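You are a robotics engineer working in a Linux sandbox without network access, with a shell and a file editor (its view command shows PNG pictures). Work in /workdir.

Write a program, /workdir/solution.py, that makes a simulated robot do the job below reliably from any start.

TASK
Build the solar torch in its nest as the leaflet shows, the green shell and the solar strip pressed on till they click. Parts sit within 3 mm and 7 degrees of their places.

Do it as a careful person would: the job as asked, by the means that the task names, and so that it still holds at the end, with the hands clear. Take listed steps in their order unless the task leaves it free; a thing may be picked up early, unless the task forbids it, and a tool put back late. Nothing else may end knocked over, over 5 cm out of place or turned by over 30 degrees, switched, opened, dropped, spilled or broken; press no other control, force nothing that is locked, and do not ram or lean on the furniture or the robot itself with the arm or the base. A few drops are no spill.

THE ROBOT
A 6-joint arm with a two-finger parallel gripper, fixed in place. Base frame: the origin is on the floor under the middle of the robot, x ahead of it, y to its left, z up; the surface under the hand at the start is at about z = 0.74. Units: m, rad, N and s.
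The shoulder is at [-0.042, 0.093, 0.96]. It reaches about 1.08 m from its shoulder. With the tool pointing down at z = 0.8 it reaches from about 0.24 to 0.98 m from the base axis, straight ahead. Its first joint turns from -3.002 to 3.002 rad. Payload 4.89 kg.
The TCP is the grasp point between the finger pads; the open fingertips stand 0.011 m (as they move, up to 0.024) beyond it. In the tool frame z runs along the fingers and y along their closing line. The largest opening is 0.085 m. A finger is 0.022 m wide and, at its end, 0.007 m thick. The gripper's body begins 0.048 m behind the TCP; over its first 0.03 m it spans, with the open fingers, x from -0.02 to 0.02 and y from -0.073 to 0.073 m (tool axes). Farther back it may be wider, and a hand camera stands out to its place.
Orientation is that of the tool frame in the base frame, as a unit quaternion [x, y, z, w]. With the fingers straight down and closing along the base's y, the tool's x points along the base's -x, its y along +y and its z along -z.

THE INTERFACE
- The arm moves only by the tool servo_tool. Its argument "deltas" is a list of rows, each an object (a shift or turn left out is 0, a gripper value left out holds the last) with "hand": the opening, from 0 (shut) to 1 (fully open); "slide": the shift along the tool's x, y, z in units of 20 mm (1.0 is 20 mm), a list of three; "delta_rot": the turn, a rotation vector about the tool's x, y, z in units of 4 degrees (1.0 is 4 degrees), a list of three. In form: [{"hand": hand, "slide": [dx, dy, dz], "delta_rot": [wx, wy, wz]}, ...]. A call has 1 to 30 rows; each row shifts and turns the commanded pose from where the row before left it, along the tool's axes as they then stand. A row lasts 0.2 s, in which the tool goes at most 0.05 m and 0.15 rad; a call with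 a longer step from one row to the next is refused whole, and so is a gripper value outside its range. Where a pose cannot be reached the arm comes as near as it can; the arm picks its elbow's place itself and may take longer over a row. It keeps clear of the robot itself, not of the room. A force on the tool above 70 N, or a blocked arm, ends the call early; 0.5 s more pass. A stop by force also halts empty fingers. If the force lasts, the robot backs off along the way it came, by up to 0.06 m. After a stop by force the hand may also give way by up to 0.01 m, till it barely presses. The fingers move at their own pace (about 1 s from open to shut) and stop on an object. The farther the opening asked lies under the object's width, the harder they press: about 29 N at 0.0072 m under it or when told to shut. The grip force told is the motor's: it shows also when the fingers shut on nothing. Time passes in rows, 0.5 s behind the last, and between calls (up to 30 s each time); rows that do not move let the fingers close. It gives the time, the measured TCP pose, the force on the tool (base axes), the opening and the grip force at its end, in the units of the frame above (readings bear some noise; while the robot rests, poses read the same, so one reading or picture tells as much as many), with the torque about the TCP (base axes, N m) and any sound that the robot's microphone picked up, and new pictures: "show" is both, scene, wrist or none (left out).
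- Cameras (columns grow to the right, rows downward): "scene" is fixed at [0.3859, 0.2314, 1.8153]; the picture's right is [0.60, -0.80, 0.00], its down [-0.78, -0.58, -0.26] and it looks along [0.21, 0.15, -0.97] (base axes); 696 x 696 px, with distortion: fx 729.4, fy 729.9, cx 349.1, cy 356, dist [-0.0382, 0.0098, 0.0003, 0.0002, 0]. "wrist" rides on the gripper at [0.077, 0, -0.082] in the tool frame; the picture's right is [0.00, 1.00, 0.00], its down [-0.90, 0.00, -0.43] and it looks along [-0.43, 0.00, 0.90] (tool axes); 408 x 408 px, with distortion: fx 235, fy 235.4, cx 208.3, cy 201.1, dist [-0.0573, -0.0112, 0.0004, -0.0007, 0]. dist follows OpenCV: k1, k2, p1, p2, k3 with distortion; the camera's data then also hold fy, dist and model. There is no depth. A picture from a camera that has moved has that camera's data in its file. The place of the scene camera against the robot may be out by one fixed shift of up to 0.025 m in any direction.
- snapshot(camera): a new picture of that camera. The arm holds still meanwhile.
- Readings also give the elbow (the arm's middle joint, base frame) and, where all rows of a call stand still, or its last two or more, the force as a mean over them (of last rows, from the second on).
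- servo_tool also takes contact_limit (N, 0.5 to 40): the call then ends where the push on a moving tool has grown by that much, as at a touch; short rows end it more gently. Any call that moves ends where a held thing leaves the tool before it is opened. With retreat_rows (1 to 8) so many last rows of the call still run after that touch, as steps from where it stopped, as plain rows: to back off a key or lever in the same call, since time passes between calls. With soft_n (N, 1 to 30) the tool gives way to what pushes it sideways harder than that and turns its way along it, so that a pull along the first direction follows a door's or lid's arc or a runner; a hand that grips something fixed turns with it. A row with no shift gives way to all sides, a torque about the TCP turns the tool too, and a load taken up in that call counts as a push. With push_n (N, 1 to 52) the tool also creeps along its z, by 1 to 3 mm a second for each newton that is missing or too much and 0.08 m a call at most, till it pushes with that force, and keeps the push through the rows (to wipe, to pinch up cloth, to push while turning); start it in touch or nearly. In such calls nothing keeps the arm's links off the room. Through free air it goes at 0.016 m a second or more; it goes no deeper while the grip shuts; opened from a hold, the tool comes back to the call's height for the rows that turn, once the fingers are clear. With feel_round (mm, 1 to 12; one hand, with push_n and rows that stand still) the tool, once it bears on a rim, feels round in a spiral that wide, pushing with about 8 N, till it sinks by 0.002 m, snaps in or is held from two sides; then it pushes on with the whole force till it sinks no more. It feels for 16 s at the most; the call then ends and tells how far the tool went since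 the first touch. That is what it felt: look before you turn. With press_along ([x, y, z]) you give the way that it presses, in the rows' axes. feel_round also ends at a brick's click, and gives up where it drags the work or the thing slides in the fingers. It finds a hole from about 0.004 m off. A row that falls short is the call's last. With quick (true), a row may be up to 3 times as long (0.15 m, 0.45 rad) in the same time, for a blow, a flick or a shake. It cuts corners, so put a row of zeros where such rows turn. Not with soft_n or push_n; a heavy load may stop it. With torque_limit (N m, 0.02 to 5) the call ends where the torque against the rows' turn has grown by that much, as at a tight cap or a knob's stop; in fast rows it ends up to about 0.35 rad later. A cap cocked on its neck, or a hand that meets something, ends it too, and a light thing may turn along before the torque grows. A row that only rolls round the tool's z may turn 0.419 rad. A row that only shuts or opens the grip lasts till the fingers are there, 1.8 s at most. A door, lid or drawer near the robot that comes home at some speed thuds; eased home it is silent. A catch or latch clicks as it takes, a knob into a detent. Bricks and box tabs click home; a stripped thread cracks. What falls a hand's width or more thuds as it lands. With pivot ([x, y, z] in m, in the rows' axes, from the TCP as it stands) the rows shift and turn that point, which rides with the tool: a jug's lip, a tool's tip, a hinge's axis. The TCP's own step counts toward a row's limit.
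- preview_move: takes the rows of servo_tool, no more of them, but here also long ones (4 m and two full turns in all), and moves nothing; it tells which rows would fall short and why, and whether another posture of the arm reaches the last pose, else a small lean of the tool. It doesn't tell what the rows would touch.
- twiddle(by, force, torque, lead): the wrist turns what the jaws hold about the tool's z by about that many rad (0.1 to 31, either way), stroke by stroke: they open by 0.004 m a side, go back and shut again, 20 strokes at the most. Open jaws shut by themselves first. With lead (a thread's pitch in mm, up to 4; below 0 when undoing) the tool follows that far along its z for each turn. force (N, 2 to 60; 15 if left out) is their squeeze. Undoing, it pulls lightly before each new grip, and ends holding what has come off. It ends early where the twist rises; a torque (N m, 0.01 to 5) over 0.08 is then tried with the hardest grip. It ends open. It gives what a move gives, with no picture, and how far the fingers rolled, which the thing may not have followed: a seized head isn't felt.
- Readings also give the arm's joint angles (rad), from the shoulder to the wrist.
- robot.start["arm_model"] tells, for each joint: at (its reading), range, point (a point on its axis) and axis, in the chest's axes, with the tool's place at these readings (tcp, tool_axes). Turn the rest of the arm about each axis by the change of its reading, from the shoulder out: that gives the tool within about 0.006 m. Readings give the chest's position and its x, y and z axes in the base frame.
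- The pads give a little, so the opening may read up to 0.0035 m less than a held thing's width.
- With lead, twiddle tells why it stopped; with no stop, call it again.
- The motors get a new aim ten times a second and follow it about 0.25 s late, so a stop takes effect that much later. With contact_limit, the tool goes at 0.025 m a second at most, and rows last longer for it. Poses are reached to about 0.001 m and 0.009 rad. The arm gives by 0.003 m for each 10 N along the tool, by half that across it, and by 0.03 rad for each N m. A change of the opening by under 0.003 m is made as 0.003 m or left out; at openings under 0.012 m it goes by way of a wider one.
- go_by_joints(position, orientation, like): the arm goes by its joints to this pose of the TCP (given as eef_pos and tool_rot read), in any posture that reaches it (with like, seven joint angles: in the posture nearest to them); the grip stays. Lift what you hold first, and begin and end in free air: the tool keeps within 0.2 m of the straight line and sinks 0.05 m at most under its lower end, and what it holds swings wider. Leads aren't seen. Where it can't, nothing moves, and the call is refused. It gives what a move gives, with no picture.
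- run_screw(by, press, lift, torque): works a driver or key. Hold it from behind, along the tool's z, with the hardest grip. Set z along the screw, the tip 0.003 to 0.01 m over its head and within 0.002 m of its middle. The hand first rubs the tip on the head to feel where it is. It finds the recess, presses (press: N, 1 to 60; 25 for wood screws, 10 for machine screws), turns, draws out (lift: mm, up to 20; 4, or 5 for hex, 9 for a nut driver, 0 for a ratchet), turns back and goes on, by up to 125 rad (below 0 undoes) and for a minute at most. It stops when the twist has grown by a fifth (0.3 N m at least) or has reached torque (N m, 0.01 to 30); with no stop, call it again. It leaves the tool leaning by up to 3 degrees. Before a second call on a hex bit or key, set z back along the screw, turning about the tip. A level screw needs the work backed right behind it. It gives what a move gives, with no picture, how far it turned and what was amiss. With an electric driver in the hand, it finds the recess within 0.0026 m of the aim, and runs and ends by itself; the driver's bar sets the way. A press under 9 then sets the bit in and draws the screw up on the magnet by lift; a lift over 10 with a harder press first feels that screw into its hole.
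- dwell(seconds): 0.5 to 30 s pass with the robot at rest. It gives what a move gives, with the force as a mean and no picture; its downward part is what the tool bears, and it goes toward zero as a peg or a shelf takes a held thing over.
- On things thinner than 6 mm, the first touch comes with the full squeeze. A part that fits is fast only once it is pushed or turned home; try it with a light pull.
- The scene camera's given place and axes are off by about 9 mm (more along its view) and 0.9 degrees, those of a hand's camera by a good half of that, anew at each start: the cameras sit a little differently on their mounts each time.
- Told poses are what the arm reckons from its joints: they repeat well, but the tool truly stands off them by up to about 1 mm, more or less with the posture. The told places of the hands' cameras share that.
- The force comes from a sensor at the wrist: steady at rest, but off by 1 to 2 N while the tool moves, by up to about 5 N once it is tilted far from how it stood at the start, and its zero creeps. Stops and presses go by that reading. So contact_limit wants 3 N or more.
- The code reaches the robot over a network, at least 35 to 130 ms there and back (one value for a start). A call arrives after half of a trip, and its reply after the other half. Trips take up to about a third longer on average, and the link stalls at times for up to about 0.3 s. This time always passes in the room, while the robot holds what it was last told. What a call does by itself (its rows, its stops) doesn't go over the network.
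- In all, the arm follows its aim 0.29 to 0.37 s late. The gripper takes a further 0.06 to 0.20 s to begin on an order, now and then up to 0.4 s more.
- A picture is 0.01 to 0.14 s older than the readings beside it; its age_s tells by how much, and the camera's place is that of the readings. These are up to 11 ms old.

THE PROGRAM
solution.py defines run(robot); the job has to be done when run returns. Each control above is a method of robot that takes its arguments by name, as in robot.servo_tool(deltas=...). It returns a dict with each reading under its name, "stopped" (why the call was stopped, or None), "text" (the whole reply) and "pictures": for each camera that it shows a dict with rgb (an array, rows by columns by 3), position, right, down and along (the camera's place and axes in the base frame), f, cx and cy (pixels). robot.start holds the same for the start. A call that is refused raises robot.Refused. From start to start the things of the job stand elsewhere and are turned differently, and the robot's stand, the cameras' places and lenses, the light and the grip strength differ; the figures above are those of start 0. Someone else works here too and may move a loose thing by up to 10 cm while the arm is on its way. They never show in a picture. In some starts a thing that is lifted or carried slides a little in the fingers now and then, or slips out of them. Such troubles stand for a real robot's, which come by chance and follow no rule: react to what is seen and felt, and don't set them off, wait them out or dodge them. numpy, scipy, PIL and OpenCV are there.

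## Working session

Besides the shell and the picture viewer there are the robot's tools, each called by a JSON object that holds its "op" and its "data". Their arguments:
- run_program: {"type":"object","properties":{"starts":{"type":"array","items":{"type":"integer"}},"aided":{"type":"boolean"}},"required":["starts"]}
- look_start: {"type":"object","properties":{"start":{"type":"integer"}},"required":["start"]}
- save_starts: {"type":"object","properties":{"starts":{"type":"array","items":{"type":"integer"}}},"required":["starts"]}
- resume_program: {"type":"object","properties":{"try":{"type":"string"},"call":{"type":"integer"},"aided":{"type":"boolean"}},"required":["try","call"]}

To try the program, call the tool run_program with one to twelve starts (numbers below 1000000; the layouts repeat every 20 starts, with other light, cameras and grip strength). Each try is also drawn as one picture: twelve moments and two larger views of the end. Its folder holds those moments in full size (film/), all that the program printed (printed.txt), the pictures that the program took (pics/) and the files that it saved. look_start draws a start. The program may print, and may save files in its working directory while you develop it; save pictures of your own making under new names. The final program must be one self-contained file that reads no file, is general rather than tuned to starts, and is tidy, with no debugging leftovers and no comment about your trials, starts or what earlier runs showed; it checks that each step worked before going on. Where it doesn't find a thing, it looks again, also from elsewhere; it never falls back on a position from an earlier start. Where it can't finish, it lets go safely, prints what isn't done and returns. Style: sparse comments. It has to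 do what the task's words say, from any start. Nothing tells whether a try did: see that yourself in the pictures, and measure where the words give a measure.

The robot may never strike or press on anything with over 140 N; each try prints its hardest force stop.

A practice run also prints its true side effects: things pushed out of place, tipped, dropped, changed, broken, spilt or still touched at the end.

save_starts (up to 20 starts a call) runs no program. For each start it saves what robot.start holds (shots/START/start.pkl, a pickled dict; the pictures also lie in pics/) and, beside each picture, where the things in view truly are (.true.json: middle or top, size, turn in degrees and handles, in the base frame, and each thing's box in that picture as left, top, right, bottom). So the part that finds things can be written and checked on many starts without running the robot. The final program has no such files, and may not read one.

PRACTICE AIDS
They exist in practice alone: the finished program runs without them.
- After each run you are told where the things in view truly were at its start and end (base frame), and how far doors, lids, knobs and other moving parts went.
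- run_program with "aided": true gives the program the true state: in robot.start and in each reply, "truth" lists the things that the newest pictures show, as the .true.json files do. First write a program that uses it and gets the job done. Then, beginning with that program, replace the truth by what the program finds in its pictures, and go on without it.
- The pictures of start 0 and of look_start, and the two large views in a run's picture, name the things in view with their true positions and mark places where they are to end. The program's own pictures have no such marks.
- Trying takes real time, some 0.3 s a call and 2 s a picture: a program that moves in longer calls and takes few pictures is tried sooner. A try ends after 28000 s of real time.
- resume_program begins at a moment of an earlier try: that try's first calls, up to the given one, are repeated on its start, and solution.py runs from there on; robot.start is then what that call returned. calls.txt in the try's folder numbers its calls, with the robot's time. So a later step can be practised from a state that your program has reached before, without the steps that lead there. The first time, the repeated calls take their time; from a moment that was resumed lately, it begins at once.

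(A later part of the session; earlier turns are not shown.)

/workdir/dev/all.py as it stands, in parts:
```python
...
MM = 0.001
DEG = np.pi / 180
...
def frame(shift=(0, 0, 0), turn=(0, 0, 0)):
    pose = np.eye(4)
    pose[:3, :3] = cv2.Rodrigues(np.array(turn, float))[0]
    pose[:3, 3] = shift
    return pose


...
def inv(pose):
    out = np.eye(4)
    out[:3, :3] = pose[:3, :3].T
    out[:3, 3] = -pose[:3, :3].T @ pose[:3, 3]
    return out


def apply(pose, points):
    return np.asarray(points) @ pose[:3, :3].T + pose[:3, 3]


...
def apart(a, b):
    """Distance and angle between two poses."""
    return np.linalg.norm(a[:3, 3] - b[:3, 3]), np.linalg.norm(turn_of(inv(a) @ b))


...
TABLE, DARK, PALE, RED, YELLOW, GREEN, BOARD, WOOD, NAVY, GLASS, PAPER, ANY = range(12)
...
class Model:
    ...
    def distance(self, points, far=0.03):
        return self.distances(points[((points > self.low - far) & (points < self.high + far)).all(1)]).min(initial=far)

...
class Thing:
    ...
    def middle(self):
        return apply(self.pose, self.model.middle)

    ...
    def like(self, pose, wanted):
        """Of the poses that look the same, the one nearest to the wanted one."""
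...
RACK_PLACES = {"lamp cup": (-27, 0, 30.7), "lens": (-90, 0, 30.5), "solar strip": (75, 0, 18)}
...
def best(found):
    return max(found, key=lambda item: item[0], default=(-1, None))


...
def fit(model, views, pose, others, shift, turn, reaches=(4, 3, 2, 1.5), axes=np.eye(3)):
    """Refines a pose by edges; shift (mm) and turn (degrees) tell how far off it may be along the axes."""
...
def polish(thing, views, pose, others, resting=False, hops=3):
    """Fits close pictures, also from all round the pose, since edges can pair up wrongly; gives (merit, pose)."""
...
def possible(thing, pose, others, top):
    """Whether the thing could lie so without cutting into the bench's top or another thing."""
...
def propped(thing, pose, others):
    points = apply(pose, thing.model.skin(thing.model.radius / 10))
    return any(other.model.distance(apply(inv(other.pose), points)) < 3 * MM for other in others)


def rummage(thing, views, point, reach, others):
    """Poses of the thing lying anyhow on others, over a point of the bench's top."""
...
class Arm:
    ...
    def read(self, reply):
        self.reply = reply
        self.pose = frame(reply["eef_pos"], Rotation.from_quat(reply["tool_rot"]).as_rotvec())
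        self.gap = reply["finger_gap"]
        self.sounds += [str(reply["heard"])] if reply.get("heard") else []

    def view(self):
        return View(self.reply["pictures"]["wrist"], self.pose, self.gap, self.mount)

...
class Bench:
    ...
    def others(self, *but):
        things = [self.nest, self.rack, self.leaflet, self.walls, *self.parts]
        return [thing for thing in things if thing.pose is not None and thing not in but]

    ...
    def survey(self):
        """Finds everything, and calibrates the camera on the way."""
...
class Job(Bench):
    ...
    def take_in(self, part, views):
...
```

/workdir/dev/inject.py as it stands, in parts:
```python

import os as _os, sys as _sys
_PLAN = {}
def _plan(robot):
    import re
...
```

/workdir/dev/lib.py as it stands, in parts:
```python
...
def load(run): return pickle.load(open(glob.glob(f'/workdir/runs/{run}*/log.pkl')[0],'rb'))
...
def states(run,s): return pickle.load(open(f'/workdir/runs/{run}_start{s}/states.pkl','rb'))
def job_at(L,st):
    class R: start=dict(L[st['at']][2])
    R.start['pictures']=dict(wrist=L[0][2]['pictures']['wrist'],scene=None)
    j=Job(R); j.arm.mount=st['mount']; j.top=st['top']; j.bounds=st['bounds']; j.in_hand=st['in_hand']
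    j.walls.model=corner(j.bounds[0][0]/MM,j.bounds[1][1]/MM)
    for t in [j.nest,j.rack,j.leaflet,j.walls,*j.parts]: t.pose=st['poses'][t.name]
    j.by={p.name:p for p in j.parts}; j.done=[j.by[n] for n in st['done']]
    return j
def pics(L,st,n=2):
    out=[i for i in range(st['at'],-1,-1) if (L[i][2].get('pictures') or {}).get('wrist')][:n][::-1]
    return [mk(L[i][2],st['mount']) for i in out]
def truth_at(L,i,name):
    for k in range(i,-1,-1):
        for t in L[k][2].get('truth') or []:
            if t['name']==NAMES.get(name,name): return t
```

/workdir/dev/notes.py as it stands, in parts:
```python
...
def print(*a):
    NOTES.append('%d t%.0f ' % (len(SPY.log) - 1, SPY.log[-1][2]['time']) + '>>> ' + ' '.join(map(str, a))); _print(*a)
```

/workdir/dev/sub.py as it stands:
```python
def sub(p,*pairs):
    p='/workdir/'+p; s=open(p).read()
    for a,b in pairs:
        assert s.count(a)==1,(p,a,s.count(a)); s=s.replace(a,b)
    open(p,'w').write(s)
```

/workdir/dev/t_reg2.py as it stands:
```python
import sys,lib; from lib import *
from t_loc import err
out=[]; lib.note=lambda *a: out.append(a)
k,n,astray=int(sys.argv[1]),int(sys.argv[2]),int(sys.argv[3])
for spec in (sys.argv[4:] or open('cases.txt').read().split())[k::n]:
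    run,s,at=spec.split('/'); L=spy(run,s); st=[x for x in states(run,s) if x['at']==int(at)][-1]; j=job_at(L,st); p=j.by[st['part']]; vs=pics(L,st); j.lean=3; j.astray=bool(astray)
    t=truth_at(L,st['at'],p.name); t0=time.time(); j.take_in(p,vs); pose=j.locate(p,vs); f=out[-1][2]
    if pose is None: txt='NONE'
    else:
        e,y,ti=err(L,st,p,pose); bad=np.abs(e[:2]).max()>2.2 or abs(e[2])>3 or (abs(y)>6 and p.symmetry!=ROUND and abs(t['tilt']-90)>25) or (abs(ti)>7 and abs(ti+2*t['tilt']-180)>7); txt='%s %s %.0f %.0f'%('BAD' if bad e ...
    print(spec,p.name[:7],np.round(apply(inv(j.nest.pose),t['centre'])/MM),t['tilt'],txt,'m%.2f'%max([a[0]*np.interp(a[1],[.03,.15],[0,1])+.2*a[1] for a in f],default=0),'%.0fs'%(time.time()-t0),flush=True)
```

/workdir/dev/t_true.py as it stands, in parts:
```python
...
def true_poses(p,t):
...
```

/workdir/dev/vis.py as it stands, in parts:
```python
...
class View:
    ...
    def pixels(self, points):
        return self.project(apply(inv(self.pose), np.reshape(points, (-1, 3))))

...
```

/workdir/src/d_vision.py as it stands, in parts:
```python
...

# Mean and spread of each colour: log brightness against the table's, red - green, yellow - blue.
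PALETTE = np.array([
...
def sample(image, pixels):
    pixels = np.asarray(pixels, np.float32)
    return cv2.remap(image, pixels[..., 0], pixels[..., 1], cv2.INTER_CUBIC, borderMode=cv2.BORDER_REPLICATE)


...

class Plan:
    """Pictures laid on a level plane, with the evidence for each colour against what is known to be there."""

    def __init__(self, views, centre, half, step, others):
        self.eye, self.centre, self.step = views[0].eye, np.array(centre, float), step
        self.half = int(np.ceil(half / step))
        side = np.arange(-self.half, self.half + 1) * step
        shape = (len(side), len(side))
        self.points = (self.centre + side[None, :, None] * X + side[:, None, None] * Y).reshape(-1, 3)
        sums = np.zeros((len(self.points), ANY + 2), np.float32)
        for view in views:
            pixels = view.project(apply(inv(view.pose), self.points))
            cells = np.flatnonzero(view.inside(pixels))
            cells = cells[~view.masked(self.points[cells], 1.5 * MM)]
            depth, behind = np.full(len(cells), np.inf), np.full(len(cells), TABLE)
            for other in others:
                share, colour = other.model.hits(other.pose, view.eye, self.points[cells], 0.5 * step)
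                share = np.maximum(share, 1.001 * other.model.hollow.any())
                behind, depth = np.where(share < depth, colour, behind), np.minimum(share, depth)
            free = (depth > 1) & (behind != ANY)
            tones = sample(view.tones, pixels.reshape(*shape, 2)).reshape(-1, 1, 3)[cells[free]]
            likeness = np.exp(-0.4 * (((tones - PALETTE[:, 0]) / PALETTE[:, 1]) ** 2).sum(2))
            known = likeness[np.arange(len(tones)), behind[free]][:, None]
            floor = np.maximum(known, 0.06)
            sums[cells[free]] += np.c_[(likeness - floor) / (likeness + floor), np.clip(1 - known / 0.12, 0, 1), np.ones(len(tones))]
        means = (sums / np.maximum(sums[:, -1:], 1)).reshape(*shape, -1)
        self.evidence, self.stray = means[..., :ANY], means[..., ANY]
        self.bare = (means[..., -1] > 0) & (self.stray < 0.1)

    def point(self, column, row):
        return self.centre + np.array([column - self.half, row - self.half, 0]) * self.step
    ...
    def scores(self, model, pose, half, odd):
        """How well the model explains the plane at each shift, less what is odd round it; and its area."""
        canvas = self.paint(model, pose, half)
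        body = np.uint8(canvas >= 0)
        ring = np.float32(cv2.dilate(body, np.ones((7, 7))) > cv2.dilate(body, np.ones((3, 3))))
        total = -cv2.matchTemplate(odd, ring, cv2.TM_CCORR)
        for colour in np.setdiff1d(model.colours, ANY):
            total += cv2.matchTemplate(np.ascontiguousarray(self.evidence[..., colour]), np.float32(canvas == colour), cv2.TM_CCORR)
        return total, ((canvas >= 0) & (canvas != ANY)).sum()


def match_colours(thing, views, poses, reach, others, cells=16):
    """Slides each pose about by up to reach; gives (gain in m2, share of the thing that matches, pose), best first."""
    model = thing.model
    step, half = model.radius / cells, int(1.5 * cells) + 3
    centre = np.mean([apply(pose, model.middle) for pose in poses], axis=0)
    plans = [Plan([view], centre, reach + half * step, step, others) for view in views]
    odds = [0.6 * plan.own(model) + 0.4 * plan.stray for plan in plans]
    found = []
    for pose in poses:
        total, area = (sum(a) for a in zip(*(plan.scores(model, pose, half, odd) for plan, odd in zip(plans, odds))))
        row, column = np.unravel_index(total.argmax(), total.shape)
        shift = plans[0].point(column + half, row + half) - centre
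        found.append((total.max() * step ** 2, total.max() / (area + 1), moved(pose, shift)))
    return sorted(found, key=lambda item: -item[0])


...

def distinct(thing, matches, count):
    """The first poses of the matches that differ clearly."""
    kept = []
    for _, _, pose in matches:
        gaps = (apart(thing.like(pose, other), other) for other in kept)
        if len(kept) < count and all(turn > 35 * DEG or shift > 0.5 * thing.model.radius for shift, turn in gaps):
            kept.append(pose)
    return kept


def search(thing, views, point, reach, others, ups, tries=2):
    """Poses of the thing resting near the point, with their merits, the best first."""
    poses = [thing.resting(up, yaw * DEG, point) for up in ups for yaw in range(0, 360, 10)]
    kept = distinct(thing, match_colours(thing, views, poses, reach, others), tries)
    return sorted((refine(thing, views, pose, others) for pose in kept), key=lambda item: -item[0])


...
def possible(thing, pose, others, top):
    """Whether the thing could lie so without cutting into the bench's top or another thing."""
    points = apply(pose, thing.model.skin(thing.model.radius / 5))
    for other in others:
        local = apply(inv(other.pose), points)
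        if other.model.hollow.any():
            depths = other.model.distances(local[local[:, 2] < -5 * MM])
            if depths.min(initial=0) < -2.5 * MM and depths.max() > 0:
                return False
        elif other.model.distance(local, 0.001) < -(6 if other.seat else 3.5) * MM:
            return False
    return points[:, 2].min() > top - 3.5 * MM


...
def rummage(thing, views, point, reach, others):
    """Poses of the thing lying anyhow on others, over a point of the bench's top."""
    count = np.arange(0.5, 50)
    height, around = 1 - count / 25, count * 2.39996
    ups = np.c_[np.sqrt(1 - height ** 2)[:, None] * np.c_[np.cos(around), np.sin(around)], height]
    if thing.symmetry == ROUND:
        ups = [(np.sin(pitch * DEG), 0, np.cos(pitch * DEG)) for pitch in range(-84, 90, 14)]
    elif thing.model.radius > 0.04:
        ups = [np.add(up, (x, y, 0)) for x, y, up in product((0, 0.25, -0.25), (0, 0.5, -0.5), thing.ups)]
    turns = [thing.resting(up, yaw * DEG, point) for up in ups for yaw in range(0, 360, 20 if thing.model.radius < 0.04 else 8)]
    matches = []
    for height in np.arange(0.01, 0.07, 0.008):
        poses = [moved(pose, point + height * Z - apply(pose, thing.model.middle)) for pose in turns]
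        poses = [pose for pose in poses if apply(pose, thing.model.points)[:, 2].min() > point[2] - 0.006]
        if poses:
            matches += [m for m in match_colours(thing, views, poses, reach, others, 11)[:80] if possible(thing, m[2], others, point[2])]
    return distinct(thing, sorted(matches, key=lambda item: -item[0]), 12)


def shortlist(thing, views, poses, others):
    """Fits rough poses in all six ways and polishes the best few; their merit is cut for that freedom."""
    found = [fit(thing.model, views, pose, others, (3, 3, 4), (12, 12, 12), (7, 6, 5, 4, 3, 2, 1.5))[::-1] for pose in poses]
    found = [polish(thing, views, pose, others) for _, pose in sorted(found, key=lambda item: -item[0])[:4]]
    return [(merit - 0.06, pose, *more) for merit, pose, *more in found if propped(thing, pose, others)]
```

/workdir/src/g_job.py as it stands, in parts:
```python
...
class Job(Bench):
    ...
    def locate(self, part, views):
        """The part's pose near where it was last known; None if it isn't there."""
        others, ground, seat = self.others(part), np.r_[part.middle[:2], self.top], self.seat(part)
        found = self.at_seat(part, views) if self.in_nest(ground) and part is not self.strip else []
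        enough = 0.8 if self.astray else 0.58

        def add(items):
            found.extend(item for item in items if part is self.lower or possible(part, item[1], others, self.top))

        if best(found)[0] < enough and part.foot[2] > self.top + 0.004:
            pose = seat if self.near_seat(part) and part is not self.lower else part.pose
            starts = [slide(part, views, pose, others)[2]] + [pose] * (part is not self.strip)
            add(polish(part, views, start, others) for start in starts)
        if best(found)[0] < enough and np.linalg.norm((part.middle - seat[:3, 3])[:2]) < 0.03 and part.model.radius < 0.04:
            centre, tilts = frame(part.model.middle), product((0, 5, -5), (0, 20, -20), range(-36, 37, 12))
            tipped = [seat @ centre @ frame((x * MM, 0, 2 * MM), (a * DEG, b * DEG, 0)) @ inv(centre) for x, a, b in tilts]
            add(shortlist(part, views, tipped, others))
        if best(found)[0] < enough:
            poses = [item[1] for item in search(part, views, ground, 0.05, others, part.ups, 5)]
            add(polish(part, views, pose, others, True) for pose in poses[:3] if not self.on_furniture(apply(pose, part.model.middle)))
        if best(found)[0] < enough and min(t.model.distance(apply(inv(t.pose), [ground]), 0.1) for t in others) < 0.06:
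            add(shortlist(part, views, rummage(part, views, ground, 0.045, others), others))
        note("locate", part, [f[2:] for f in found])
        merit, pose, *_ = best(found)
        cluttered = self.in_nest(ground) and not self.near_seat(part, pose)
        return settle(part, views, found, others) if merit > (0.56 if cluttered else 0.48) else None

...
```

View /tmp/see.png

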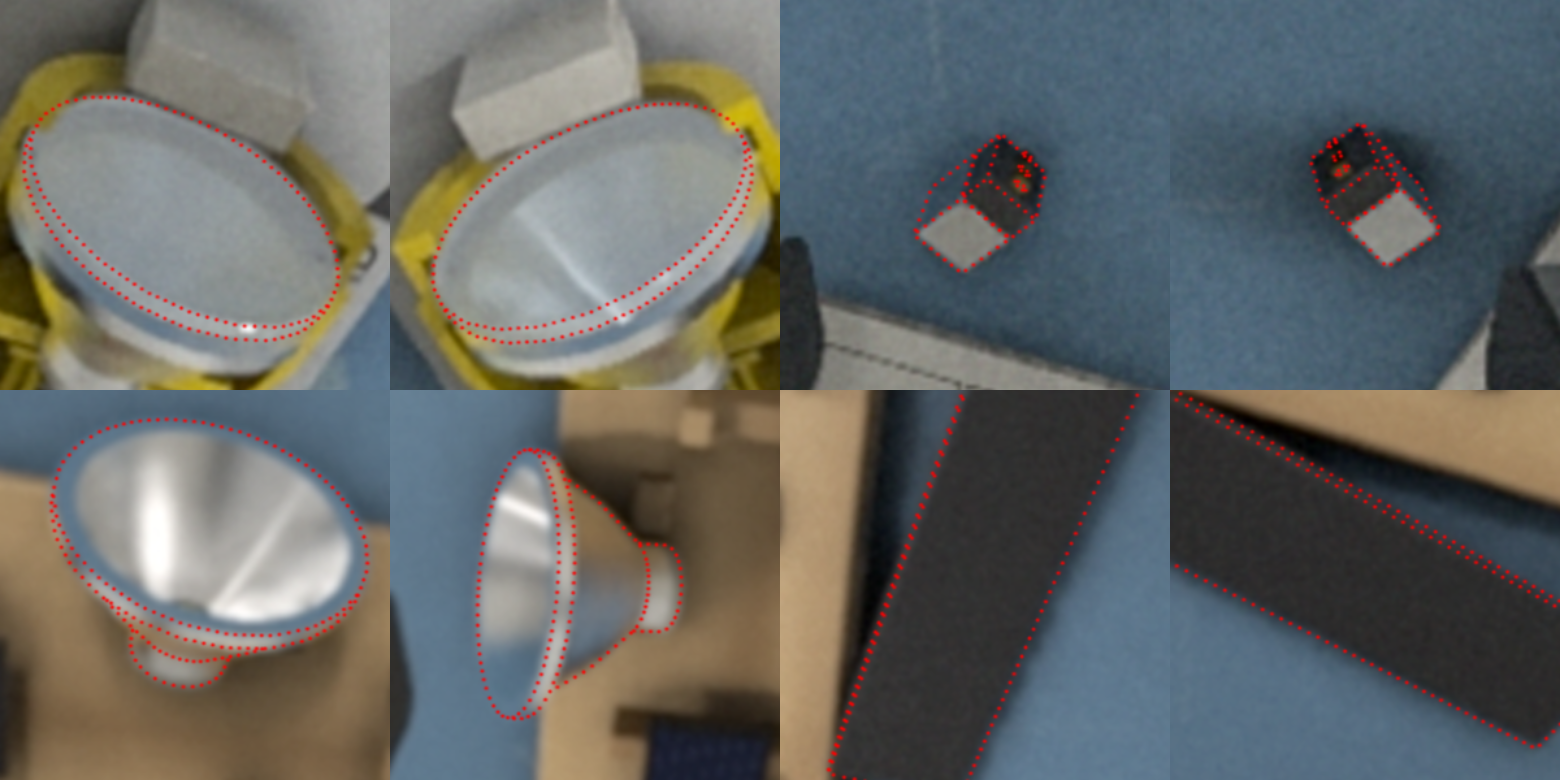

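```bash
cd /workdir; cp -r src /tmp/src_025b; python3 - <<'E'
import sys; sys.path.insert(0,'dev')
from sub import sub
sub('src/d_vision.py',
('''class Plan:
''','''def grain(image, faint):
    """The direction of the edges as vectors of twice their angle; an edge of that faintness counts half."""
    dx, dy = (cv2.Sobel(image, -1, *order, scale=1 / 8).reshape(*image.shape[:2], -1) for order in ((1, 0), (0, 1)))
    xx, yy, xy = (dx * dx).sum(2), (dy * dy).sum(2), (dx * dy).sum(2)
    return np.dstack([xx - yy, 2 * xy]) / (xx + yy + faint ** 2)[..., None]


class Plan:
'''),
('''        self.bare = (means[..., -1] > 0) & (self.stray < 0.1)
''','''        self.bare = (means[..., -1] > 0) & (self.stray < 0.1)
        self.grain = grain(sample(view.image, pixels.reshape(*shape, 2)), FAINT) * means[..., -1:]
'''),
('''        return total, ((canvas >= 0) & (canvas != ANY)).sum()
''','''        outline = cv2.matchTemplate(self.grain, grain(cv2.GaussianBlur(np.float32(canvas + 1), (3, 3), 0), 0.2), cv2.TM_CCORR)
        return total, outline, ((canvas >= 0) & (canvas != ANY)).sum()
'''),
('''        total, area = (sum(a) for a in zip(*(plan.scores(model, pose, half, odd) for plan, odd in zip(plans, odds))))
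        row, column = np.unravel_index(total.argmax(), total.shape)
''','''        colours, outline, area = (sum(a) for a in zip(*(plan.scores(model, pose, half, odd) for plan, odd in zip(plans, odds))))
        total = colours + WEIGHT * cells * outline
        row, column = np.unravel_index(total.argmax(), total.shape)
'''),
('''total.max() / (area + 1), moved''','''colours[row, column] / (area + 1), moved'''),
('''# Mean and spread of each''','''import os
FAINT, WEIGHT, COUNT_ = (float(x) for x in os.environ.get("TUNE", "4,0.1,12").split(","))
# Mean and spread of each'''),
('''key=lambda item: -item[0]), 12)''','''key=lambda item: -item[0]), COUNT_)'''),
('''        elif other.model.distance(local, 0.001) < -(6 if other.seat else 3.5) * MM:''',
'''        elif other.model.distance(local) < -(6 if other.seat else 3.5) * MM or other.model.distance(local.mean(0)[None]) < 0:'''))
E
cd dev; export OMP_NUM_THREADS=1 OPENBLAS_NUM_THREADS=1; H="019/55/112 019/57/127 020/61/263 020/61/279 025/66/56 025/67/159 025/68/128 025/72/128 025/72/206 025/75/136"; for T in "4,0.1,12 4,0.25,12" "4,0.6,12 8,0.25,30"; do set -- $T; (TUNE=$1 python3 t_reg2.py 0 1 1 $H > /tmp/a.txt 2>&1 & TUNE=$2 python3 t_reg2.py 0 1 1 $H > /tmp/b.txt 2>&1; wait); echo $1; cat /tmp/a.txt; echo $2; cat /tmp/b.txt; done
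```

```text
4,0.1,12
019/55/112 switch [-54. 151.   7.] 90 ok [-0.5  1.6  0.5] 6 -0 m0.68 26s
019/57/127 lamp cu [269. -66.  22.] 66 NONE m0.36 9s
020/61/263 solar s [260.  14.   6.] 168 BAD [ 0.9  1.3 -6.1] 0 1 m0.78 33s
020/61/279 solar s [260.  16.   6.] 161 BAD [-0.7  0.6 -4.9] 1 19 m0.55 3s
025/66/56 pin blo [67. 61. 14.] 58 NONE m0.42 22s
025/67/159 lens [80. -1. 40.] 88 ok [-1.7  0.7  0. ] -60 2 m0.71 11s
025/68/128 switch [64. -2. 26.] 13 NONE m0.00 26s
025/72/128 battery [-32.  -9.  44.] 35 NONE m0.62 35s
025/72/206 switch [-12.  30.  16.] 90 NONE m0.00 26s
025/75/136 lens [79. -1. 49.] 79 NONE m0.34 11s
4,0.25,12
019/55/112 switch [-54. 151.   7.] 90 ok [-0.5  1.5  0.5] 5 -0 m0.68 26s
019/57/127 lamp cu [269. -66.  22.] 66 NONE m0.36 9s
020/61/263 solar s [260.  14.   6.] 168 BAD [-0.8 -1.3 -4.6] 1 12 m0.71 33s
020/61/279 solar s [260.  16.   6.] 161 BAD [-0.7  0.6 -4.8] 1 19 m0.55 3s
025/66/56 pin blo [67. 61. 14.] 58 NONE m0.45 22s
025/67/159 lens [80. -1. 40.] 88 ok [-1.7  0.7  0. ] -60 2 m0.71 11s
025/68/128 switch [64. -2. 26.] 13 NONE m0.00 26s
025/72/128 battery [-32.  -9.  44.] 35 ok [-0.7  0.1 -1.5] 1 -1 m0.70 35s
025/72/206 switch [-12.  30.  16.] 90 NONE m0.00 25s
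025/75/136 lens [79. -1. 49.] 79 NONE m0.40 11s
4,0.6,12
019/55/112 switch [-54. 151.   7.] 90 ok [-0.5  1.5  0.5] 5 -0 m0.68 25s
019/57/127 lamp cu [269. -66.  22.] 66 NONE m0.36 9s
020/61/263 solar s [260.  14.   6.] 168 BAD [-0.8 -1.3 -4.5] 1 12 m0.71 32s
020/61/279 solar s [260.  16.   6.] 161 BAD [-0.7  0.6 -4.8] 1 19 m0.55 3s
025/66/56 pin blo [67. 61. 14.] 58 NONE m0.38 21s
025/67/159 lens [80. -1. 40.] 88 ok [-1.7  0.7  0. ] -60 2 m0.71 11s
025/68/128 switch [64. -2. 26.] 13 NONE m0.00 26s
025/72/128 battery [-32.  -9.  44.] 35 ok [-0.2 -0.5  0.1] 0 -1 m0.74 34s
025/72/206 switch [-12.  30.  16.] 90 NONE m0.00 26s
025/75/136 lens [79. -1. 49.] 79 NONE m0.39 12s
8,0.25,30
019/55/112 switch [-54. 151.   7.] 90 ok [-0.5  1.5  0.5] 5 -0 m0.68 25s
019/57/127 lamp cu [269. -66.  22.] 66 NONE m0.43 10s
020/61/263 solar s [260.  14.   6.] 168 BAD [-0.8 -1.3 -4.6] 1 12 m0.71 34s
020/61/279 solar s [260.  16.   6.] 161 BAD [-0.7  0.6 -4.8] 1 19 m0.55 2s
025/66/56 pin blo [67. 61. 14.] 58 NONE m0.45 23s
025/67/159 lens [80. -1. 40.] 88 ok [-1.7  0.7  0. ] -60 2 m0.71 11s
025/68/128 switch [64. -2. 26.] 13 NONE m0.00 26s
025/72/128 battery [-32.  -9.  44.] 35 NONE m0.52 36s
025/72/206 switch [-12.  30.  16.] 90 NONE m0.00 27s
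025/75/136 lens [79. -1. 49.] 79 NONE m0.47 12s
```

```bash
cd /workdir/dev; cat > t_rank.py <<'E'
import sys,lib; from lib import *
from t_true import true_poses
for spec in sys.argv[1:]:
    run,s,at=spec.split('/'); L=spy(run,s); st=[x for x in states(run,s) if x['at']==int(at)][-1]; j=job_at(L,st); p=j.by[st['part']]; vs=pics(L,st); j.lean=3
    j.take_in(p,vs); t=truth_at(L,st['at'],p.name); others=j.others(p)
    f=sorted((fit(p.model,vs,P,others,(1,1,1),(4,4,4),(3,2,1.5))[::-1] for P in true_poses(p,t)),key=lambda a:-a[0])[:4]
    m,T,q,sh=best(polish(p,vs,P,others) for _,P in f)
    got=[]; old=lib.match_colours
    def spy_mc(*a,**k): r=old(*a,**k); got.append(r); return r
    lib.match_colours=spy_mc; ground=np.r_[p.middle[:2],j.top]; kept=lib.rummage(p,vs,ground,.045,others); lib.match_colours=old
    c=frame(p.model.middle)
    def d(P): a=apart(p.like(P,T)@c,T@c); return a[0]/MM,a[1]/DEG
    print(spec,p.name,'guess off',((p.middle-t['centre'])/MM).round(),'truth score',['%.0f %.2f'%(x[0]/MM**2,x[1]) for x in old(p,vs,[T],.002,others,11)])
    for h,r in enumerate(got):
        near=[(i,x) for i,x in enumerate(r) if d(x[2])[0]<7 and d(x[2])[1]<25]
        print('  h',h,'top %.0f'%(r[0][0]/MM**2),'at',(apply(r[0][2],p.model.middle)-t['centre']).round(3)/MM,[(i,'%.0f'%(x[0]/MM**2),'%.0f/%.0f'%d(x[2]),possible(p,x[2],others,j.top)) for i,x in near[:2]])
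    print('  kept',['%.0f/%.0f'%d(P) for P in kept])
E
export OMP_NUM_THREADS=1 OPENBLAS_NUM_THREADS=1 TUNE=4,0.25,12; (python3 t_rank.py 019/57/127 025/66/56 020/61/263 > /tmp/a.txt 2>&1 & python3 t_rank.py 025/68/128 025/72/206 025/75/136 > /tmp/b.txt 2>&1; wait); cat /tmp/a.txt /tmp/b.txt
```

```text
019/57/127 lamp cup guess off [-0. 37. -8.] truth score ['4442 0.27']
  h 0 top 3584 at [  2.   1. -12.] []
  h 1 top 4502 at [-0. -2. -4.] [(0, '4502', '3/12', np.True_), (1, '3664', '4/7', np.True_)]
  h 2 top 3944 at [-2.  1.  4.] [(0, '3944', '6/12', np.True_), (4, '3170', '6/7', np.True_)]
  h 3 top 2983 at [-5.  3. 12.] []
  h 4 top 2165 at [-7.  6. 20.] []
  h 5 top 1076 at [-10.   8.  28.] []
  h 6 top 496 at [-44.  64.  36.] []
  h 7 top 421 at [-44.  83.  44.] []
  kept ['3/12', '5/110', '11/88', '14/25', '9/142', '9/90', '4/33', '17/107', '15/120', '17/130', '14/66', '22/118']
025/66/56 pin block guess off [  2. -29.   7.] truth score ['1070 0.18']
  h 0 top 1323 at [  4. -37.  -4.] []
  h 1 top 1149 at [-5. -4.  4.] [(40, '1037', '4/16', np.True_), (233, '891', '5/18', np.True_)]
  h 2 top 1273 at [-3. -4. 12.] []
  h 3 top 857 at [ -7. -11.  20.] []
  h 4 top 728 at [-10. -13.  28.] []
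  h 5 top 391 at [-16. -17.  36.] []
  h 6 top 237 at [-34.   7.  44.] []
  h 7 top 537 at [-37.   7.  52.] []
  kept ['12/111', '12/125', '13/68', '12/178', '12/120', '13/85', '15/174', '14/38', '8/46', '5/113', '6/73', '15/103']
020/61/263 solar strip guess off [-31. -34.  -5.] truth score ['7889 0.53']
  h 0 top 13057 at [-6. -1.  4.] [(29, '9403', '7/18', np.True_), (30, '9372', '7/16', np.True_)]
  h 1 top 12238 at [-6. -5. 12.] []
  h 2 top 10031 at [-10.  -9.  20.] []
  h 3 top 8391 at [-14. -13.  28.] []
  h 4 top 7207 at [-18. -17.  36.] []
  h 5 top 6024 at [-22. -17.  44.] []
  h 6 top 4734 at [-26. -17.  52.] []
  h 7 top 4108 at [-35. -21.  60.] []
  kept ['8/169', '25/81', '15/20', '9/38', '25/101', '15/163', '41/79', '41/102', '35/164', '34/144', '42/88', '53/87']
025/68/128 switch guess off [  1.  -1. -16.] truth score ['720 -0.46']
  h 0 top 513 at [-17.  21. -16.] []
  h 1 top 499 at [-23.  35.  -8.] []
  h 2 top 716 at [-26.  25.  -0.] [(8, '656', '2/16', np.True_), (12, '642', '3/25', np.True_)]
  h 3 top 1148 at [-27.  20.   8.] [(196, '474', '7/16', np.True_), (334, '385', '7/19', np.True_)]
  h 4 top 934 at [-19.  25.  16.] []
  h 5 top 632 at [-34.  33.  24.] []
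  h 6 top 638 at [-36.  23.  32.] []
  h 7 top 671 at [-20.   5.  40.] []
  kept ['34/103', '33/118', '33/105', '33/110', '34/82', '33/75', '34/75', '36/116', '34/91', '36/103', '34/75', '34/98']
025/72/206 switch guess off [23.  0. -5.] truth score ['384 -0.62']
  h 0 top 432 at [ 18. -46.  -6.] [(153, '260', '5/6', False), (246, '230', '4/22', False)]
  h 1 top 442 at [ 8. -4.  2.] [(4, '369', '5/6', np.True_), (13, '356', '5/20', np.True_)]
  h 2 top 535 at [ 16. -46.  10.] []
  h 3 top 634 at [ 13. -46.  18.] []
  h 4 top 793 at [ 13. -46.  26.] []
  h 5 top 546 at [-13. -37.  34.] []
  h 6 top 608 at [-10. -40.  42.] []
  h 7 top 534 at [-12. -40.  50.] []
  kept ['55/147', '55/129', '55/123', '55/144', '61/76', '58/64', '50/53', '59/97', '53/154', '67/66', '67/97', '50/59']
025/75/136 lens guess off [ 0.  2. -6.] truth score ['2238 0.32']
  h 0 top 1520 at [ 31. -17. -39.] []
  h 1 top 1792 at [-38.  42. -31.] []
  h 2 top 1887 at [-34.  44. -23.] []
  h 3 top 1833 at [ -6.  10. -15.] []
  h 4 top 2151 at [-4. 10. -7.] [(44, '1913', '7/10', False), (45, '1913', '7/10', False)]
  h 5 top 2193 at [3. 4. 1.] [(30, '2022', '5/19', False), (31, '2022', '5/19', False)]
  h 6 top 2145 at [  0. -13.   9.] []
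  h 7 top 1579 at [  0. -11.  17.] []
  kept ['3/60', '16/60', '29/27', '3/10', '34/15', '16/83', '65/86', '14/20', '26/34', '21/83', '24/85', '66/85']
```

```bash
cd /workdir/dev; cat >> t_rank.py <<'E'
    for P in sorted(kept,key=lambda P:d(P)[0]+d(P)[1]/3)[:2]:
        Q,q=fit(p.model,vs,P,others,(3,3,4),(12,12,12),(7,6,5,4,3,2,1.5)); r=polish(p,vs,Q,others)
        print('  fit','%.0f/%.0f'%d(P),'-> %.0f/%.0f'%d(Q),'q %.2f'%q,'polish %.2f'%r[0],possible(p,r[1],others,j.top),propped(p,r[1],others),'near',[round(o.model.distance(apply(inv(o.pose),[ground]),.1)/MM) for o in others])
E
export OMP_NUM_THREADS=1 OPENBLAS_NUM_THREADS=1 TUNE=4,0.25,100; (python3 t_rank.py 019/57/127 025/66/56 020/61/263 > /tmp/a.txt 2>&1 & python3 t_rank.py 025/68/128 025/72/206 025/75/136 > /tmp/b.txt 2>&1; wait); cat /tmp/a.txt /tmp/b.txt | grep -v "  h \|kept"
```

```text
019/57/127 lamp cup guess off [-0. 37. -8.] truth score ['4442 0.27']
  fit 3/12 -> 3/10 q 0.33 polish 0.50 False True near [100, 0, 100, 100, 100, 100, 100, 100, 100, 62, 100, 59]
  fit 4/33 -> 6/18 q 0.33 polish 0.43 False True near [100, 0, 100, 100, 100, 100, 100, 100, 100, 62, 100, 59]
025/66/56 pin block guess off [  2. -29.   7.] truth score ['1070 0.18']
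  fit 4/16 -> 0/0 q 0.73 polish 0.79 True True near [0, 55, 100, 100, 30, 100, 100, 100, 100, 89, 25, 100]
  fit 8/46 -> 6/49 q 0.27 polish 0.41 True True near [0, 55, 100, 100, 30, 100, 100, 100, 100, 89, 25, 100]
020/61/263 solar strip guess off [-31. -34.  -5.] truth score ['7889 0.53']
  fit 15/20 -> 14/21 q 0.33 polish 0.46 True True near [100, 0, 100, 100, 100, 100, 100, 100, 100, 100, 100, 100]
  fit 9/38 -> 7/36 q 0.38 polish 0.49 True True near [100, 0, 100, 100, 100, 100, 100, 100, 100, 100, 100, 100]
025/68/128 switch guess off [  1.  -1. -16.] truth score ['720 -0.46']
  fit 2/16 -> 2/16 q 0.00 polish 0.42 True True near [0, 80, 100, 100, 12, 100, 76, 46, 100, 100, 100, 100]
  fit 3/25 -> 2/27 q 0.16 polish 0.33 True True near [0, 80, 100, 100, 12, 100, 76, 46, 100, 100, 100, 100]
025/72/206 switch guess off [23.  0. -5.] truth score ['384 -0.62']
  fit 5/6 -> 2/8 q 0.52 polish 0.18 True True near [0, 100, 100, 100, 33, 63, 31, 37, 100, 100, 100, 100]
  fit 5/42 -> 2/21 q 0.35 polish 0.13 True True near [0, 100, 100, 100, 33, 63, 31, 37, 100, 100, 100, 100]
025/75/136 lens guess off [ 0.  2. -6.] truth score ['2238 0.32']
  fit 3/10 -> 1/5 q 0.48 polish 0.64 False True near [0, 68, 100, 100, 12, 100, 88, 56, 40, 15, 100, 100]
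  fit 14/20 -> 13/19 q 0.25 polish 0.33 True False near [0, 68, 100, 100, 12, 100, 88, 56, 40, 15, 100, 100]
```

```bash
cd /workdir; python3 - <<'E'
import sys; sys.path.insert(0,'dev')
from sub import sub
s=open('src/d_vision.py').read()
i=s.index('def shortlist(')
s=s[:i]+'''def shortlist(thing, views, poses, others, top):
    """Fits rough poses in all six ways, and the best few again with some turns; their merit is cut for that freedom."""
    centre, found = frame(thing.model.middle), []
    for hops in (0, 1, 2):
        poses = [fit(thing.model, views, pose, others, (3, 3, 4), (12, 12, 12), (7, 5, 4, 3))[0] for pose in poses]
        found += [polish(thing, views, pose, others, hops=hops) for pose in poses if possible(thing, pose, others, top)]
        found.sort(key=lambda item: -item[0])
        poses = [pose @ centre @ frame(turn=turn * DEG * axis) @ inv(centre)
                 for pose in distinct(thing, [item[1] for item in found], 4 - 2 * hops) for axis in (X, Y, Z) for turn in (12, -12)]
    return [(merit - 0.06, pose, *more) for merit, pose, *more in found[:4] if propped(thing, pose, others)]


'''
open('src/d_vision.py','w').write(s)
sub('src/d_vision.py',
('''def distinct(thing, matches, count):
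    """The first poses of the matches that differ clearly."""
    kept = []
    for _, _, pose in matches:
''','''def distinct(thing, poses, count):
    """The first of the poses that differ clearly."""
    kept = []
    for pose in poses:
'''),
('''    kept = distinct(thing, match_colours(thing, views, poses, reach, others), tries)''','''    kept = distinct(thing, [match[2] for match in match_colours(thing, views, poses, reach, others)], tries)'''),
('''distinct(thing, sorted(matches, key=lambda item: -item[0]), COUNT_)''','''distinct(thing, [match[2] for match in sorted(matches, key=lambda item: -item[0])], COUNT_)'''))
sub('src/g_job.py',('add(shortlist(part, views, tipped, others))','add(shortlist(part, views, tipped, others, self.top))'),
('0.045, others), others))','0.045, others), others, self.top))'))
E
cd dev; export OMP_NUM_THREADS=1 OPENBLAS_NUM_THREADS=1; H="019/55/112 019/57/127 020/61/263 020/61/279 025/66/56 025/67/159 025/68/128 025/72/128 025/72/206 025/75/136"; for T in "4,0.25,40 4,0.25,100"; do set -- $T; (TUNE=$1 python3 t_reg2.py 0 1 1 $H > /tmp/a.txt 2>&1 & TUNE=$2 python3 t_reg2.py 0 1 1 $H > /tmp/b.txt 2>&1; wait); echo $1; cat /tmp/a.txt; echo $2; cat /tmp/b.txt; done
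```

```text
4,0.25,40
019/55/112 switch [-54. 151.   7.] 90 ok [-0.5  1.5  0.5] 5 -0 m0.68 31s
019/57/127 lamp cu [269. -66.  22.] 66 ok [-0.7 -0.8  0.5] -29 6 m0.57 17s
020/61/263 solar s [260.  14.   6.] 168 BAD [-0.8 -1.3 -4.6] 1 12 m0.75 41s
020/61/279 solar s [260.  16.   6.] 161 BAD [-0.7  0.6 -4.8] 1 19 m0.55 2s
025/66/56 pin blo [67. 61. 14.] 58 ok [-0.3 -1.1  0.5] -0 -2 m0.79 36s
025/67/159 lens [80. -1. 40.] 88 ok [-1.7  0.7  0. ] -60 2 m0.71 24s
025/68/128 switch [64. -2. 26.] 13 NONE m0.47 36s
025/72/128 battery [-32.  -9.  44.] 35 ok [ 0.1 -0.4 -0.3] 0 -1 m0.75 51s
025/72/206 switch [-12.  30.  16.] 90 NONE m0.44 35s
025/75/136 lens [79. -1. 49.] 79 NONE m0.58 19s
4,0.25,100
019/55/112 switch [-54. 151.   7.] 90 ok [-0.5  1.5  0.5] 5 -0 m0.68 36s
019/57/127 lamp cu [269. -66.  22.] 66 ok [-0.7 -0.8  0.5] -29 6 m0.57 19s
020/61/263 solar s [260.  14.   6.] 168 BAD [-0.8 -1.3 -4.6] 1 12 m0.75 42s
020/61/279 solar s [260.  16.   6.] 161 BAD [-0.7  0.6 -4.8] 1 19 m0.55 3s
025/66/56 pin blo [67. 61. 14.] 58 ok [-0.3 -1.1  0.5] -0 -2 m0.79 43s
025/67/159 lens [80. -1. 40.] 88 ok [-1.7  0.7  0. ] -60 2 m0.71 25s
025/68/128 switch [64. -2. 26.] 13 NONE m0.47 43s
025/72/128 battery [-32.  -9.  44.] 35 ok [ 0.1 -0.4 -0.3] 0 -1 m0.75 53s
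025/72/206 switch [-12.  30.  16.] 90 NONE m0.44 38s
025/75/136 lens [79. -1. 49.] 79 NONE m0.58 19s
```

```bash
cd /workdir/dev; cat t_sv.py; cat replay.py | head -30
```

```text
exec(open('/workdir/dev/lib.py').read())
C=pickle.load(open('dev/cal10.pkl','rb'))
for s in map(int,sys.argv[1:]):
    m,P=C[s]
    V=[mk(r,m) for n,kw,r in spy('010',s)[1:] if r.get('pictures')]
    T={t['name']:t for t in TRUTH[s].values()}
    N=Thing('nest',nest(),pose=P); top=P[2,3]
    t0=time.time(); plan=Plan(V[-10:-4],P[:3,3],.8,.008,[N])
    table=cv2.morphologyEx(np.uint8(plan.seen&(plan.stray<.1)),cv2.MORPH_OPEN,np.ones((5,5)))
    n,lab,st,_=cv2.connectedComponentsWithStats(table); q=apply(inv(P),plan.points[(lab==1+st[1:,4].argmax()).ravel()])
    low,high=q.min(0),q.max(0); print(s,'bench',low,high)
    R=Thing('rack',rack()); F=Thing('leaflet',leaflet()); known=[N,Thing('walls',corner(low[0]/MM,high[1]/MM),pose=P)]
    def show(th,res):
        res=sorted(res,key=lambda r:-r[0])
        tr=T.get(NAMES.get(th.name)); mid=apply(res[0][1],th.model.middle)
        e='' if tr is None else '%s yaw %.0f'%((mid-tr['centre'])*1e3,(yaw_of(res[0][1])/DEG-tr['yaw']+180)%360-180)
        print('  ',th.name,pr(inv(P)@res[0][1]) if tr is None or th is F else '',e,['%.2f+%.2f@%.0f'%(a,b,1e3*np.linalg.norm(apply(p,th.model.middle)-mid)) for _,p,a,b in res[:4]],'%.1f'%(time.time()-t0))
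        th.pose=res[0][1]; known.append(th)
    def bl(th,plan,n):
        b=[p*(1,1,0)+top*Z for p in blobs(th,plan,40)]
        return [p for p in b if ((apply(inv(P),p)>low)&(apply(inv(P),p)<high))[:2].all()][:n]
    def near(point): return sorted(V, key=lambda v: np.linalg.norm(v.eye - point) + (not v.sees(point + 0.01 * Z)))[:3]
    def S(th,pts,reach,ups): return [r for p in pts for r in search(th,near(p),p,reach,known,ups)]
    show(R,S(R,bl(R,plan,2),.08,[Z]))
    res=[]
    for x in (-.12,.12):
        poses=[F.resting(Z,yaw_of(P)+y*DEG,apply(P,(x,.28,0))) for y in range(-30,31,6)]
        nr=sorted(V[-10:-4],key=lambda v:np.linalg.norm(v.eye-apply(P,(x,.28,0))))[:3]
        g,sh,p=match_colours(F,nr,poses,.15,known,40)[0]
        res.append(refine(F,nr,refine(F,nr,p,known)[1],known))
    show(F,res)
    parts=make_parts()
    for th in parts:
        if th.name in RACK_PLACES: th.pose=R.pose@frame(np.array(RACK_PLACES[th.name])*MM); known.append(th)
    plan=Plan(V[-10:],P[:3,3]+.01*Z,.72,.003,known)
    for th in sorted([p for p in parts if p.pose is None],key=lambda p:-p.model.radius):
        show(th,S(th,bl(th,plan,3),th.model.radius*.6+.005,th.ups[:1]))
import sys,os,pickle
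run,s=sys.argv[1:3]; stop=int(sys.argv[3]) if len(sys.argv)>3 else 10**9
d=f'/workdir/runs/{run}_start{s}'; L=pickle.load(open(d+'/log.pkl','rb')); st=pickle.load(open(f'/workdir/shots/{int(s)%20}/start.pkl','rb'))
class R:
    class Refused(Exception): pass
    i=0
    start=dict(L[0][2]); start['pictures']=dict(start['pictures'],scene=st['pictures']['scene'])
    def __getattr__(self,n):
        def call(**kw):
            self.i+=1
            if self.i>stop: raise RuntimeError('stop')
            assert L[self.i][0]==n and len(L[self.i][1].get('deltas',[]))==len(kw.get('deltas',[])),self.i
            return L[self.i][2]
        return call
os.makedirs(f'/tmp/rp{s}',exist_ok=True); os.chdir(f'/tmp/rp{s}')
g={}; exec(compile(open('/workdir/solution.py').read(),'/workdir/solution.py','exec'),g); g['run'](R())
os.system(f'cp states.pkl {d}/; rm log.pkl')
```

```bash
cd /workdir/dev; cat > t_sv2.py <<'E'
import sys,lib; from lib import *
k,n=int(sys.argv[1]),int(sys.argv[2])
for d in sorted(sum((glob.glob(f'/workdir/runs/{r}_start*') for r in sys.argv[3:]),[]))[k::n]:
    L=pickle.load(open(d+'/log.pkl','rb')); s=int(d.split('start')[-1]); S=pickle.load(open(d+'/states.pkl','rb'))[0]
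    st=pickle.load(open(f'/workdir/shots/{s%20}/start.pkl','rb'))
    class R: start=dict(L[0][2],pictures=dict(L[0][2]['pictures'],scene=st['pictures']['scene']))
    j=Job(R); shots=iter([r for _,_,r in L[1:] if (r.get('pictures') or {}).get('wrist')]); out=[]; lib.note=lambda *a: out.append(a)
    def picture(tool): j.arm.read(next(shots)); j.arm.aim=j.arm.pose; return j.arm.view()
    j.picture=picture; j.rise=lambda: None; j.look=lambda *a: [picture(None)]
    t0=time.time()
    try: j.survey()
    except Trouble as e: print(d[-11:],'TROUBLE',e); continue
    txt=[]
    for t in (j.nest,j.rack,j.leaflet):
        a=apart(t.pose,S['poses'][t.name])
        if a[0]>(.02 if t is j.leaflet else .003) or a[1]>3*DEG: txt.append('%s differs %.0f/%.0f'%(t.name,a[0]/MM,a[1]/DEG))
    worst=[0,0]
    for p in j.parts:
        if p.name in RACK_PLACES: continue
        t=truth_at(L,12,p.name)
        for i,P in enumerate((p.pose,S['poses'][p.name])):
            e=np.linalg.norm((apply(P,p.model.middle)-t['centre'])[:2])/MM if P is not None else 999
            if e>6: txt.append('%s %s %.0f'%('old' if i else 'NEW',p.name,e))
            else: worst[i]=max(worst[i],e)
    print(d[-11:],'nest',['%.2f'%a[1] for a in out if a[0]=='nest'],'rack',np.round([a[1] for a in out if a[0]=='rack'][0],2),np.round(worst,1),txt,'%.0fs'%(time.time()-t0),flush=True)
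E
export OMP_NUM_THREADS=1 OPENBLAS_NUM_THREADS=1 TUNE=4,0.25,40; (timeout 570 python3 t_sv2.py 0 2 018 025 > /tmp/a.txt 2>&1 & timeout 570 python3 t_sv2.py 1 2 018 025 > /tmp/b.txt 2>&1; wait); cat /tmp/a.txt /tmp/b.txt
```

```text
018_start40 nest ['0.88'] rack [ 0.29 -0.76] [1.6 1.6] [] 21s
018_start42 nest ['0.85'] rack [ 0.19 -0.64] [1.7 1.7] ['old switch 13'] 33s
018_start44 nest ['0.86'] rack [ 0.11 -1.03] [1.5 1.4] [] 21s
018_start46 nest ['0.88'] rack [ 0.29 -0.96] [2.2 2.2] [] 30s
018_start48 nest ['0.87'] rack [ 0.23 -0.92] [1.1 1. ] [] 26s
018_start50 nest ['0.82'] rack [ 0.21 -0.97] [0.8 0.8] [] 21s
025_start64 nest ['0.87'] rack [ 0.26 -0.98] [1.9 1.6] [] 25s
025_start66 nest ['0.84'] rack [ 0.31 -0.97] [1.8 1.8] [] 26s
025_start68 nest ['0.85'] rack [ 0.25 -0.96] [1.4 1.4] [] 30s
025_start70 nest ['0.84'] rack [ 0.23 -0.96] [1.4 1.4] [] 21s
025_start72 nest ['0.82'] rack [ 0.25 -0.82] [1.5 1.5] [] 30s
025_start74 nest ['0.83'] rack [ 0.21 -0.68] [2.1 2.1] [] 35s
018_start41 nest ['0.83'] rack [ 0.24 -0.89] [1.4 1.4] [] 17s
018_start43 nest ['0.80'] rack [ 0.22 -0.77] [2. 2.] ['old lower shell 6'] 21s
018_start45 nest ['0.73', '0.80'] rack [ 0.16 -0.96] [1.4 5.3] [] 33s
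018_start47 nest ['0.82'] rack [ 0.33 -0.46] [2.6 2.7] [] 29s
018_start49 nest ['0.90'] rack [ 0.2  -0.73] [1.9 1.6] [] 34s
018_start51 nest ['0.79'] rack [ 0.24 -0.73] [2. 2.] ['NEW pin block 8'] 33s
025_start65 nest ['0.77'] rack [ 0.32 -0.58] [1.8 1.8] [] 24s
025_start67 nest ['0.88'] rack [ 0.16 -1.01] [2.  2.4] ['rack differs 3/0'] 33s
025_start69 nest ['0.81'] rack [ 0.23 -0.82] [1.6 1.4] [] 32s
025_start71 nest ['0.83'] rack [ 0.29 -0.74] [1.3 2.1] ['NEW pin block 7'] 33s
025_start73 nest ['0.81'] rack [ 0.17 -0.72] [1.5 1.4] [] 36s
025_start75 nest ['0.85'] rack [ 0.21 -0.85] [2.4 2.1] [] 35s
```

```bash
cd /workdir/dev; export OMP_NUM_THREADS=1 OPENBLAS_NUM_THREADS=1 TUNE=4,0.25,40; (python3 t_reg2.py 0 2 1 > /tmp/r2a.txt 2>&1 & python3 t_reg2.py 1 2 1 > /tmp/r2b.txt 2>&1; wait); cat /tmp/r2?.txt | sort | grep -v " ok "; cat /tmp/r2?.txt | grep -c " ok "; (python3 t_loc.py bad 018/40 018/41 018/42 018/43 018/44 018/45 025/69 025/70 > /tmp/a.txt 2>&1 & python3 t_loc.py bad 018/46 018/47 018/48 018/49 018/50 018/51 025/71 025/73 > /tmp/b.txt 2>&1; wait); cat /tmp/a.txt /tmp/b.txt | cut -c1-200
```

```text
Still running in the background as job /tmp/bash_jobs.1000/a2db792c86cf (pid 8836).
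```

```bash
cat /tmp/bash_jobs.1000/a2db792c86cf/stdout
```

```text
018/51/84 circuit [130.  -4.   8.] 180 BAD [ 0.4  0.  -0.7] -179 -0 m0.76 35s
020/59/147 green s [ 14. -76.  40.] 17 NONE m0.54 19s
020/60/79 battery [80. 89. 11.] 180 BAD [-0.3 -0.3 -0.2] 180 -0 m0.80 35s
020/61/263 solar s [260.  14.   6.] 168 BAD [-0.8 -1.3 -4.6] 1 12 m0.75 38s
020/61/279 solar s [260.  16.   6.] 161 BAD [-0.7  0.6 -4.8] 1 19 m0.55 2s
025/68/128 switch [64. -2. 26.] 13 NONE m0.47 31s
025/72/206 switch [-12.  30.  16.] 90 NONE m0.44 31s
025/75/136 lens [79. -1. 49.] 79 NONE m0.58 18s
120
018/40 44 battery ok  [-0.03  0.89 -1.09] 0 1 0.55/0.64 0.45/0.52 0.45/0.52 2s
018/45 75 switch ok  [-0.25 -0.02  0.35] -0 0 0.51/0.53 0.40/0.48 0.34/0.45 2s
018/45 135 green s ok  [-0.81 -0.57 -0.16] 0 -1 0.50/0.63 0.49/0.63 0.49/0.62 0s
018/45 158 solar s ok  [-0.36  0.45 -0.91] 0 -1 0.88/0.63 0.89/0.62 0.89/0.62 0.89/0.62 38s
025/69 42 pin blo ok  [0.29 0.41 1.21] 0 0 0.30/0.00 0.29/0.00 0.28/0.00 0.84/0.37 0.84/0.37 0.84/0.37 0.84/0.37 30s
025/69 100 switch ok far none  31s
025/69 102 switch BAD  [-0.57 -0.66  0.65] 21 -0 0.47/0.65 0.41/0.67 0.31/0.51 2s
025/69 115 switch ok  [0.57 0.21 0.5 ] -1 0 0.53/0.49 0.37/0.44 0.26/0.40 2s
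025/69 128 switch ok  [0.11 1.04 0.93] 1 -0 0.56/0.28 0.55/0.27 0.52/0.27 1s
025/70 44 pin blo BAD far [ 0.21  0.09 -1.03] -114 0 0.71/0.73 0.53/0.71 0.42/0.67 2s
025/70 71 pin blo BAD  [-0.12  0.76 -0.74] -97 0 0.74/0.73 0.53/0.74 0.48/0.70 2s
025/70 230 solar s ok  [-0.33  0.38 -1.37] -0 0 0.17/0.03 0.84/0.67 0.84/0.67 0.84/0.67 0.84/0.67 40s
018/46 59 circuit ok  [ 0.37 -0.68 -0.38] 1 0 0.53/0.56 0.51/0.51 0.43/0.46 2s
018/46 93 switch ok far none 0.29/0.44 0.21/0.40 0.24/0.40 30s
018/48 88 switch ok  [-0.25  0.3   0.41] 0 0 0.50/0.56 0.39/0.57 0.23/0.60 2s
018/50 65 circuit ok far none  29s
018/50 132 green s ok  [-0.1  -0.47  0.43] -0 0 0.53/0.72 0.31/0.66 0.24/0.69 2s
018/50 169 solar s ok  [-0.27 -0.07 -0.89] 0 -0 0.85/0.52 0.80/0.58 41s
018/51 84 circuit BAD  [ 0.4   0.05 -0.72] -179 -0 0.23/0.00 0.20/0.00 0.16/0.00 0.61/0.75 0.61/0.71 0.48/0.72 3s
018/51 97 circuit ok  [-0.16  0.8  -0.81] -0 1 0.54/0.47 0.50/0.46 0.50/0.46 2s
025/73 70 battery ok  [-0.14 -0.47  0.34] -2 -0 0.54/0.53 0.54/0.53 0.48/0.53 1s
025/73 87 switch ok  [0.21 0.06 0.64] 1 0 0.52/0.51 0.38/0.47 0.31/0.42 2s
025/73 115 lamp cu ok  [0.25 0.53 0.35] 84 0 0.72/0.55 0.72/0.56 0.72/0.56 0.72/0.56 18s
025/73 160 green s ok  [ 0.05 -0.21 -0.59] 1 -1 0.54/0.58 0.55/0.58 0.54/0.58 0s
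025/73 183 solar s ok  [-0.04  0.65 -0.58] -1 -1 0.88/0.63 0.88/0.63 0.88/0.63 0.88/0.63 43s
```

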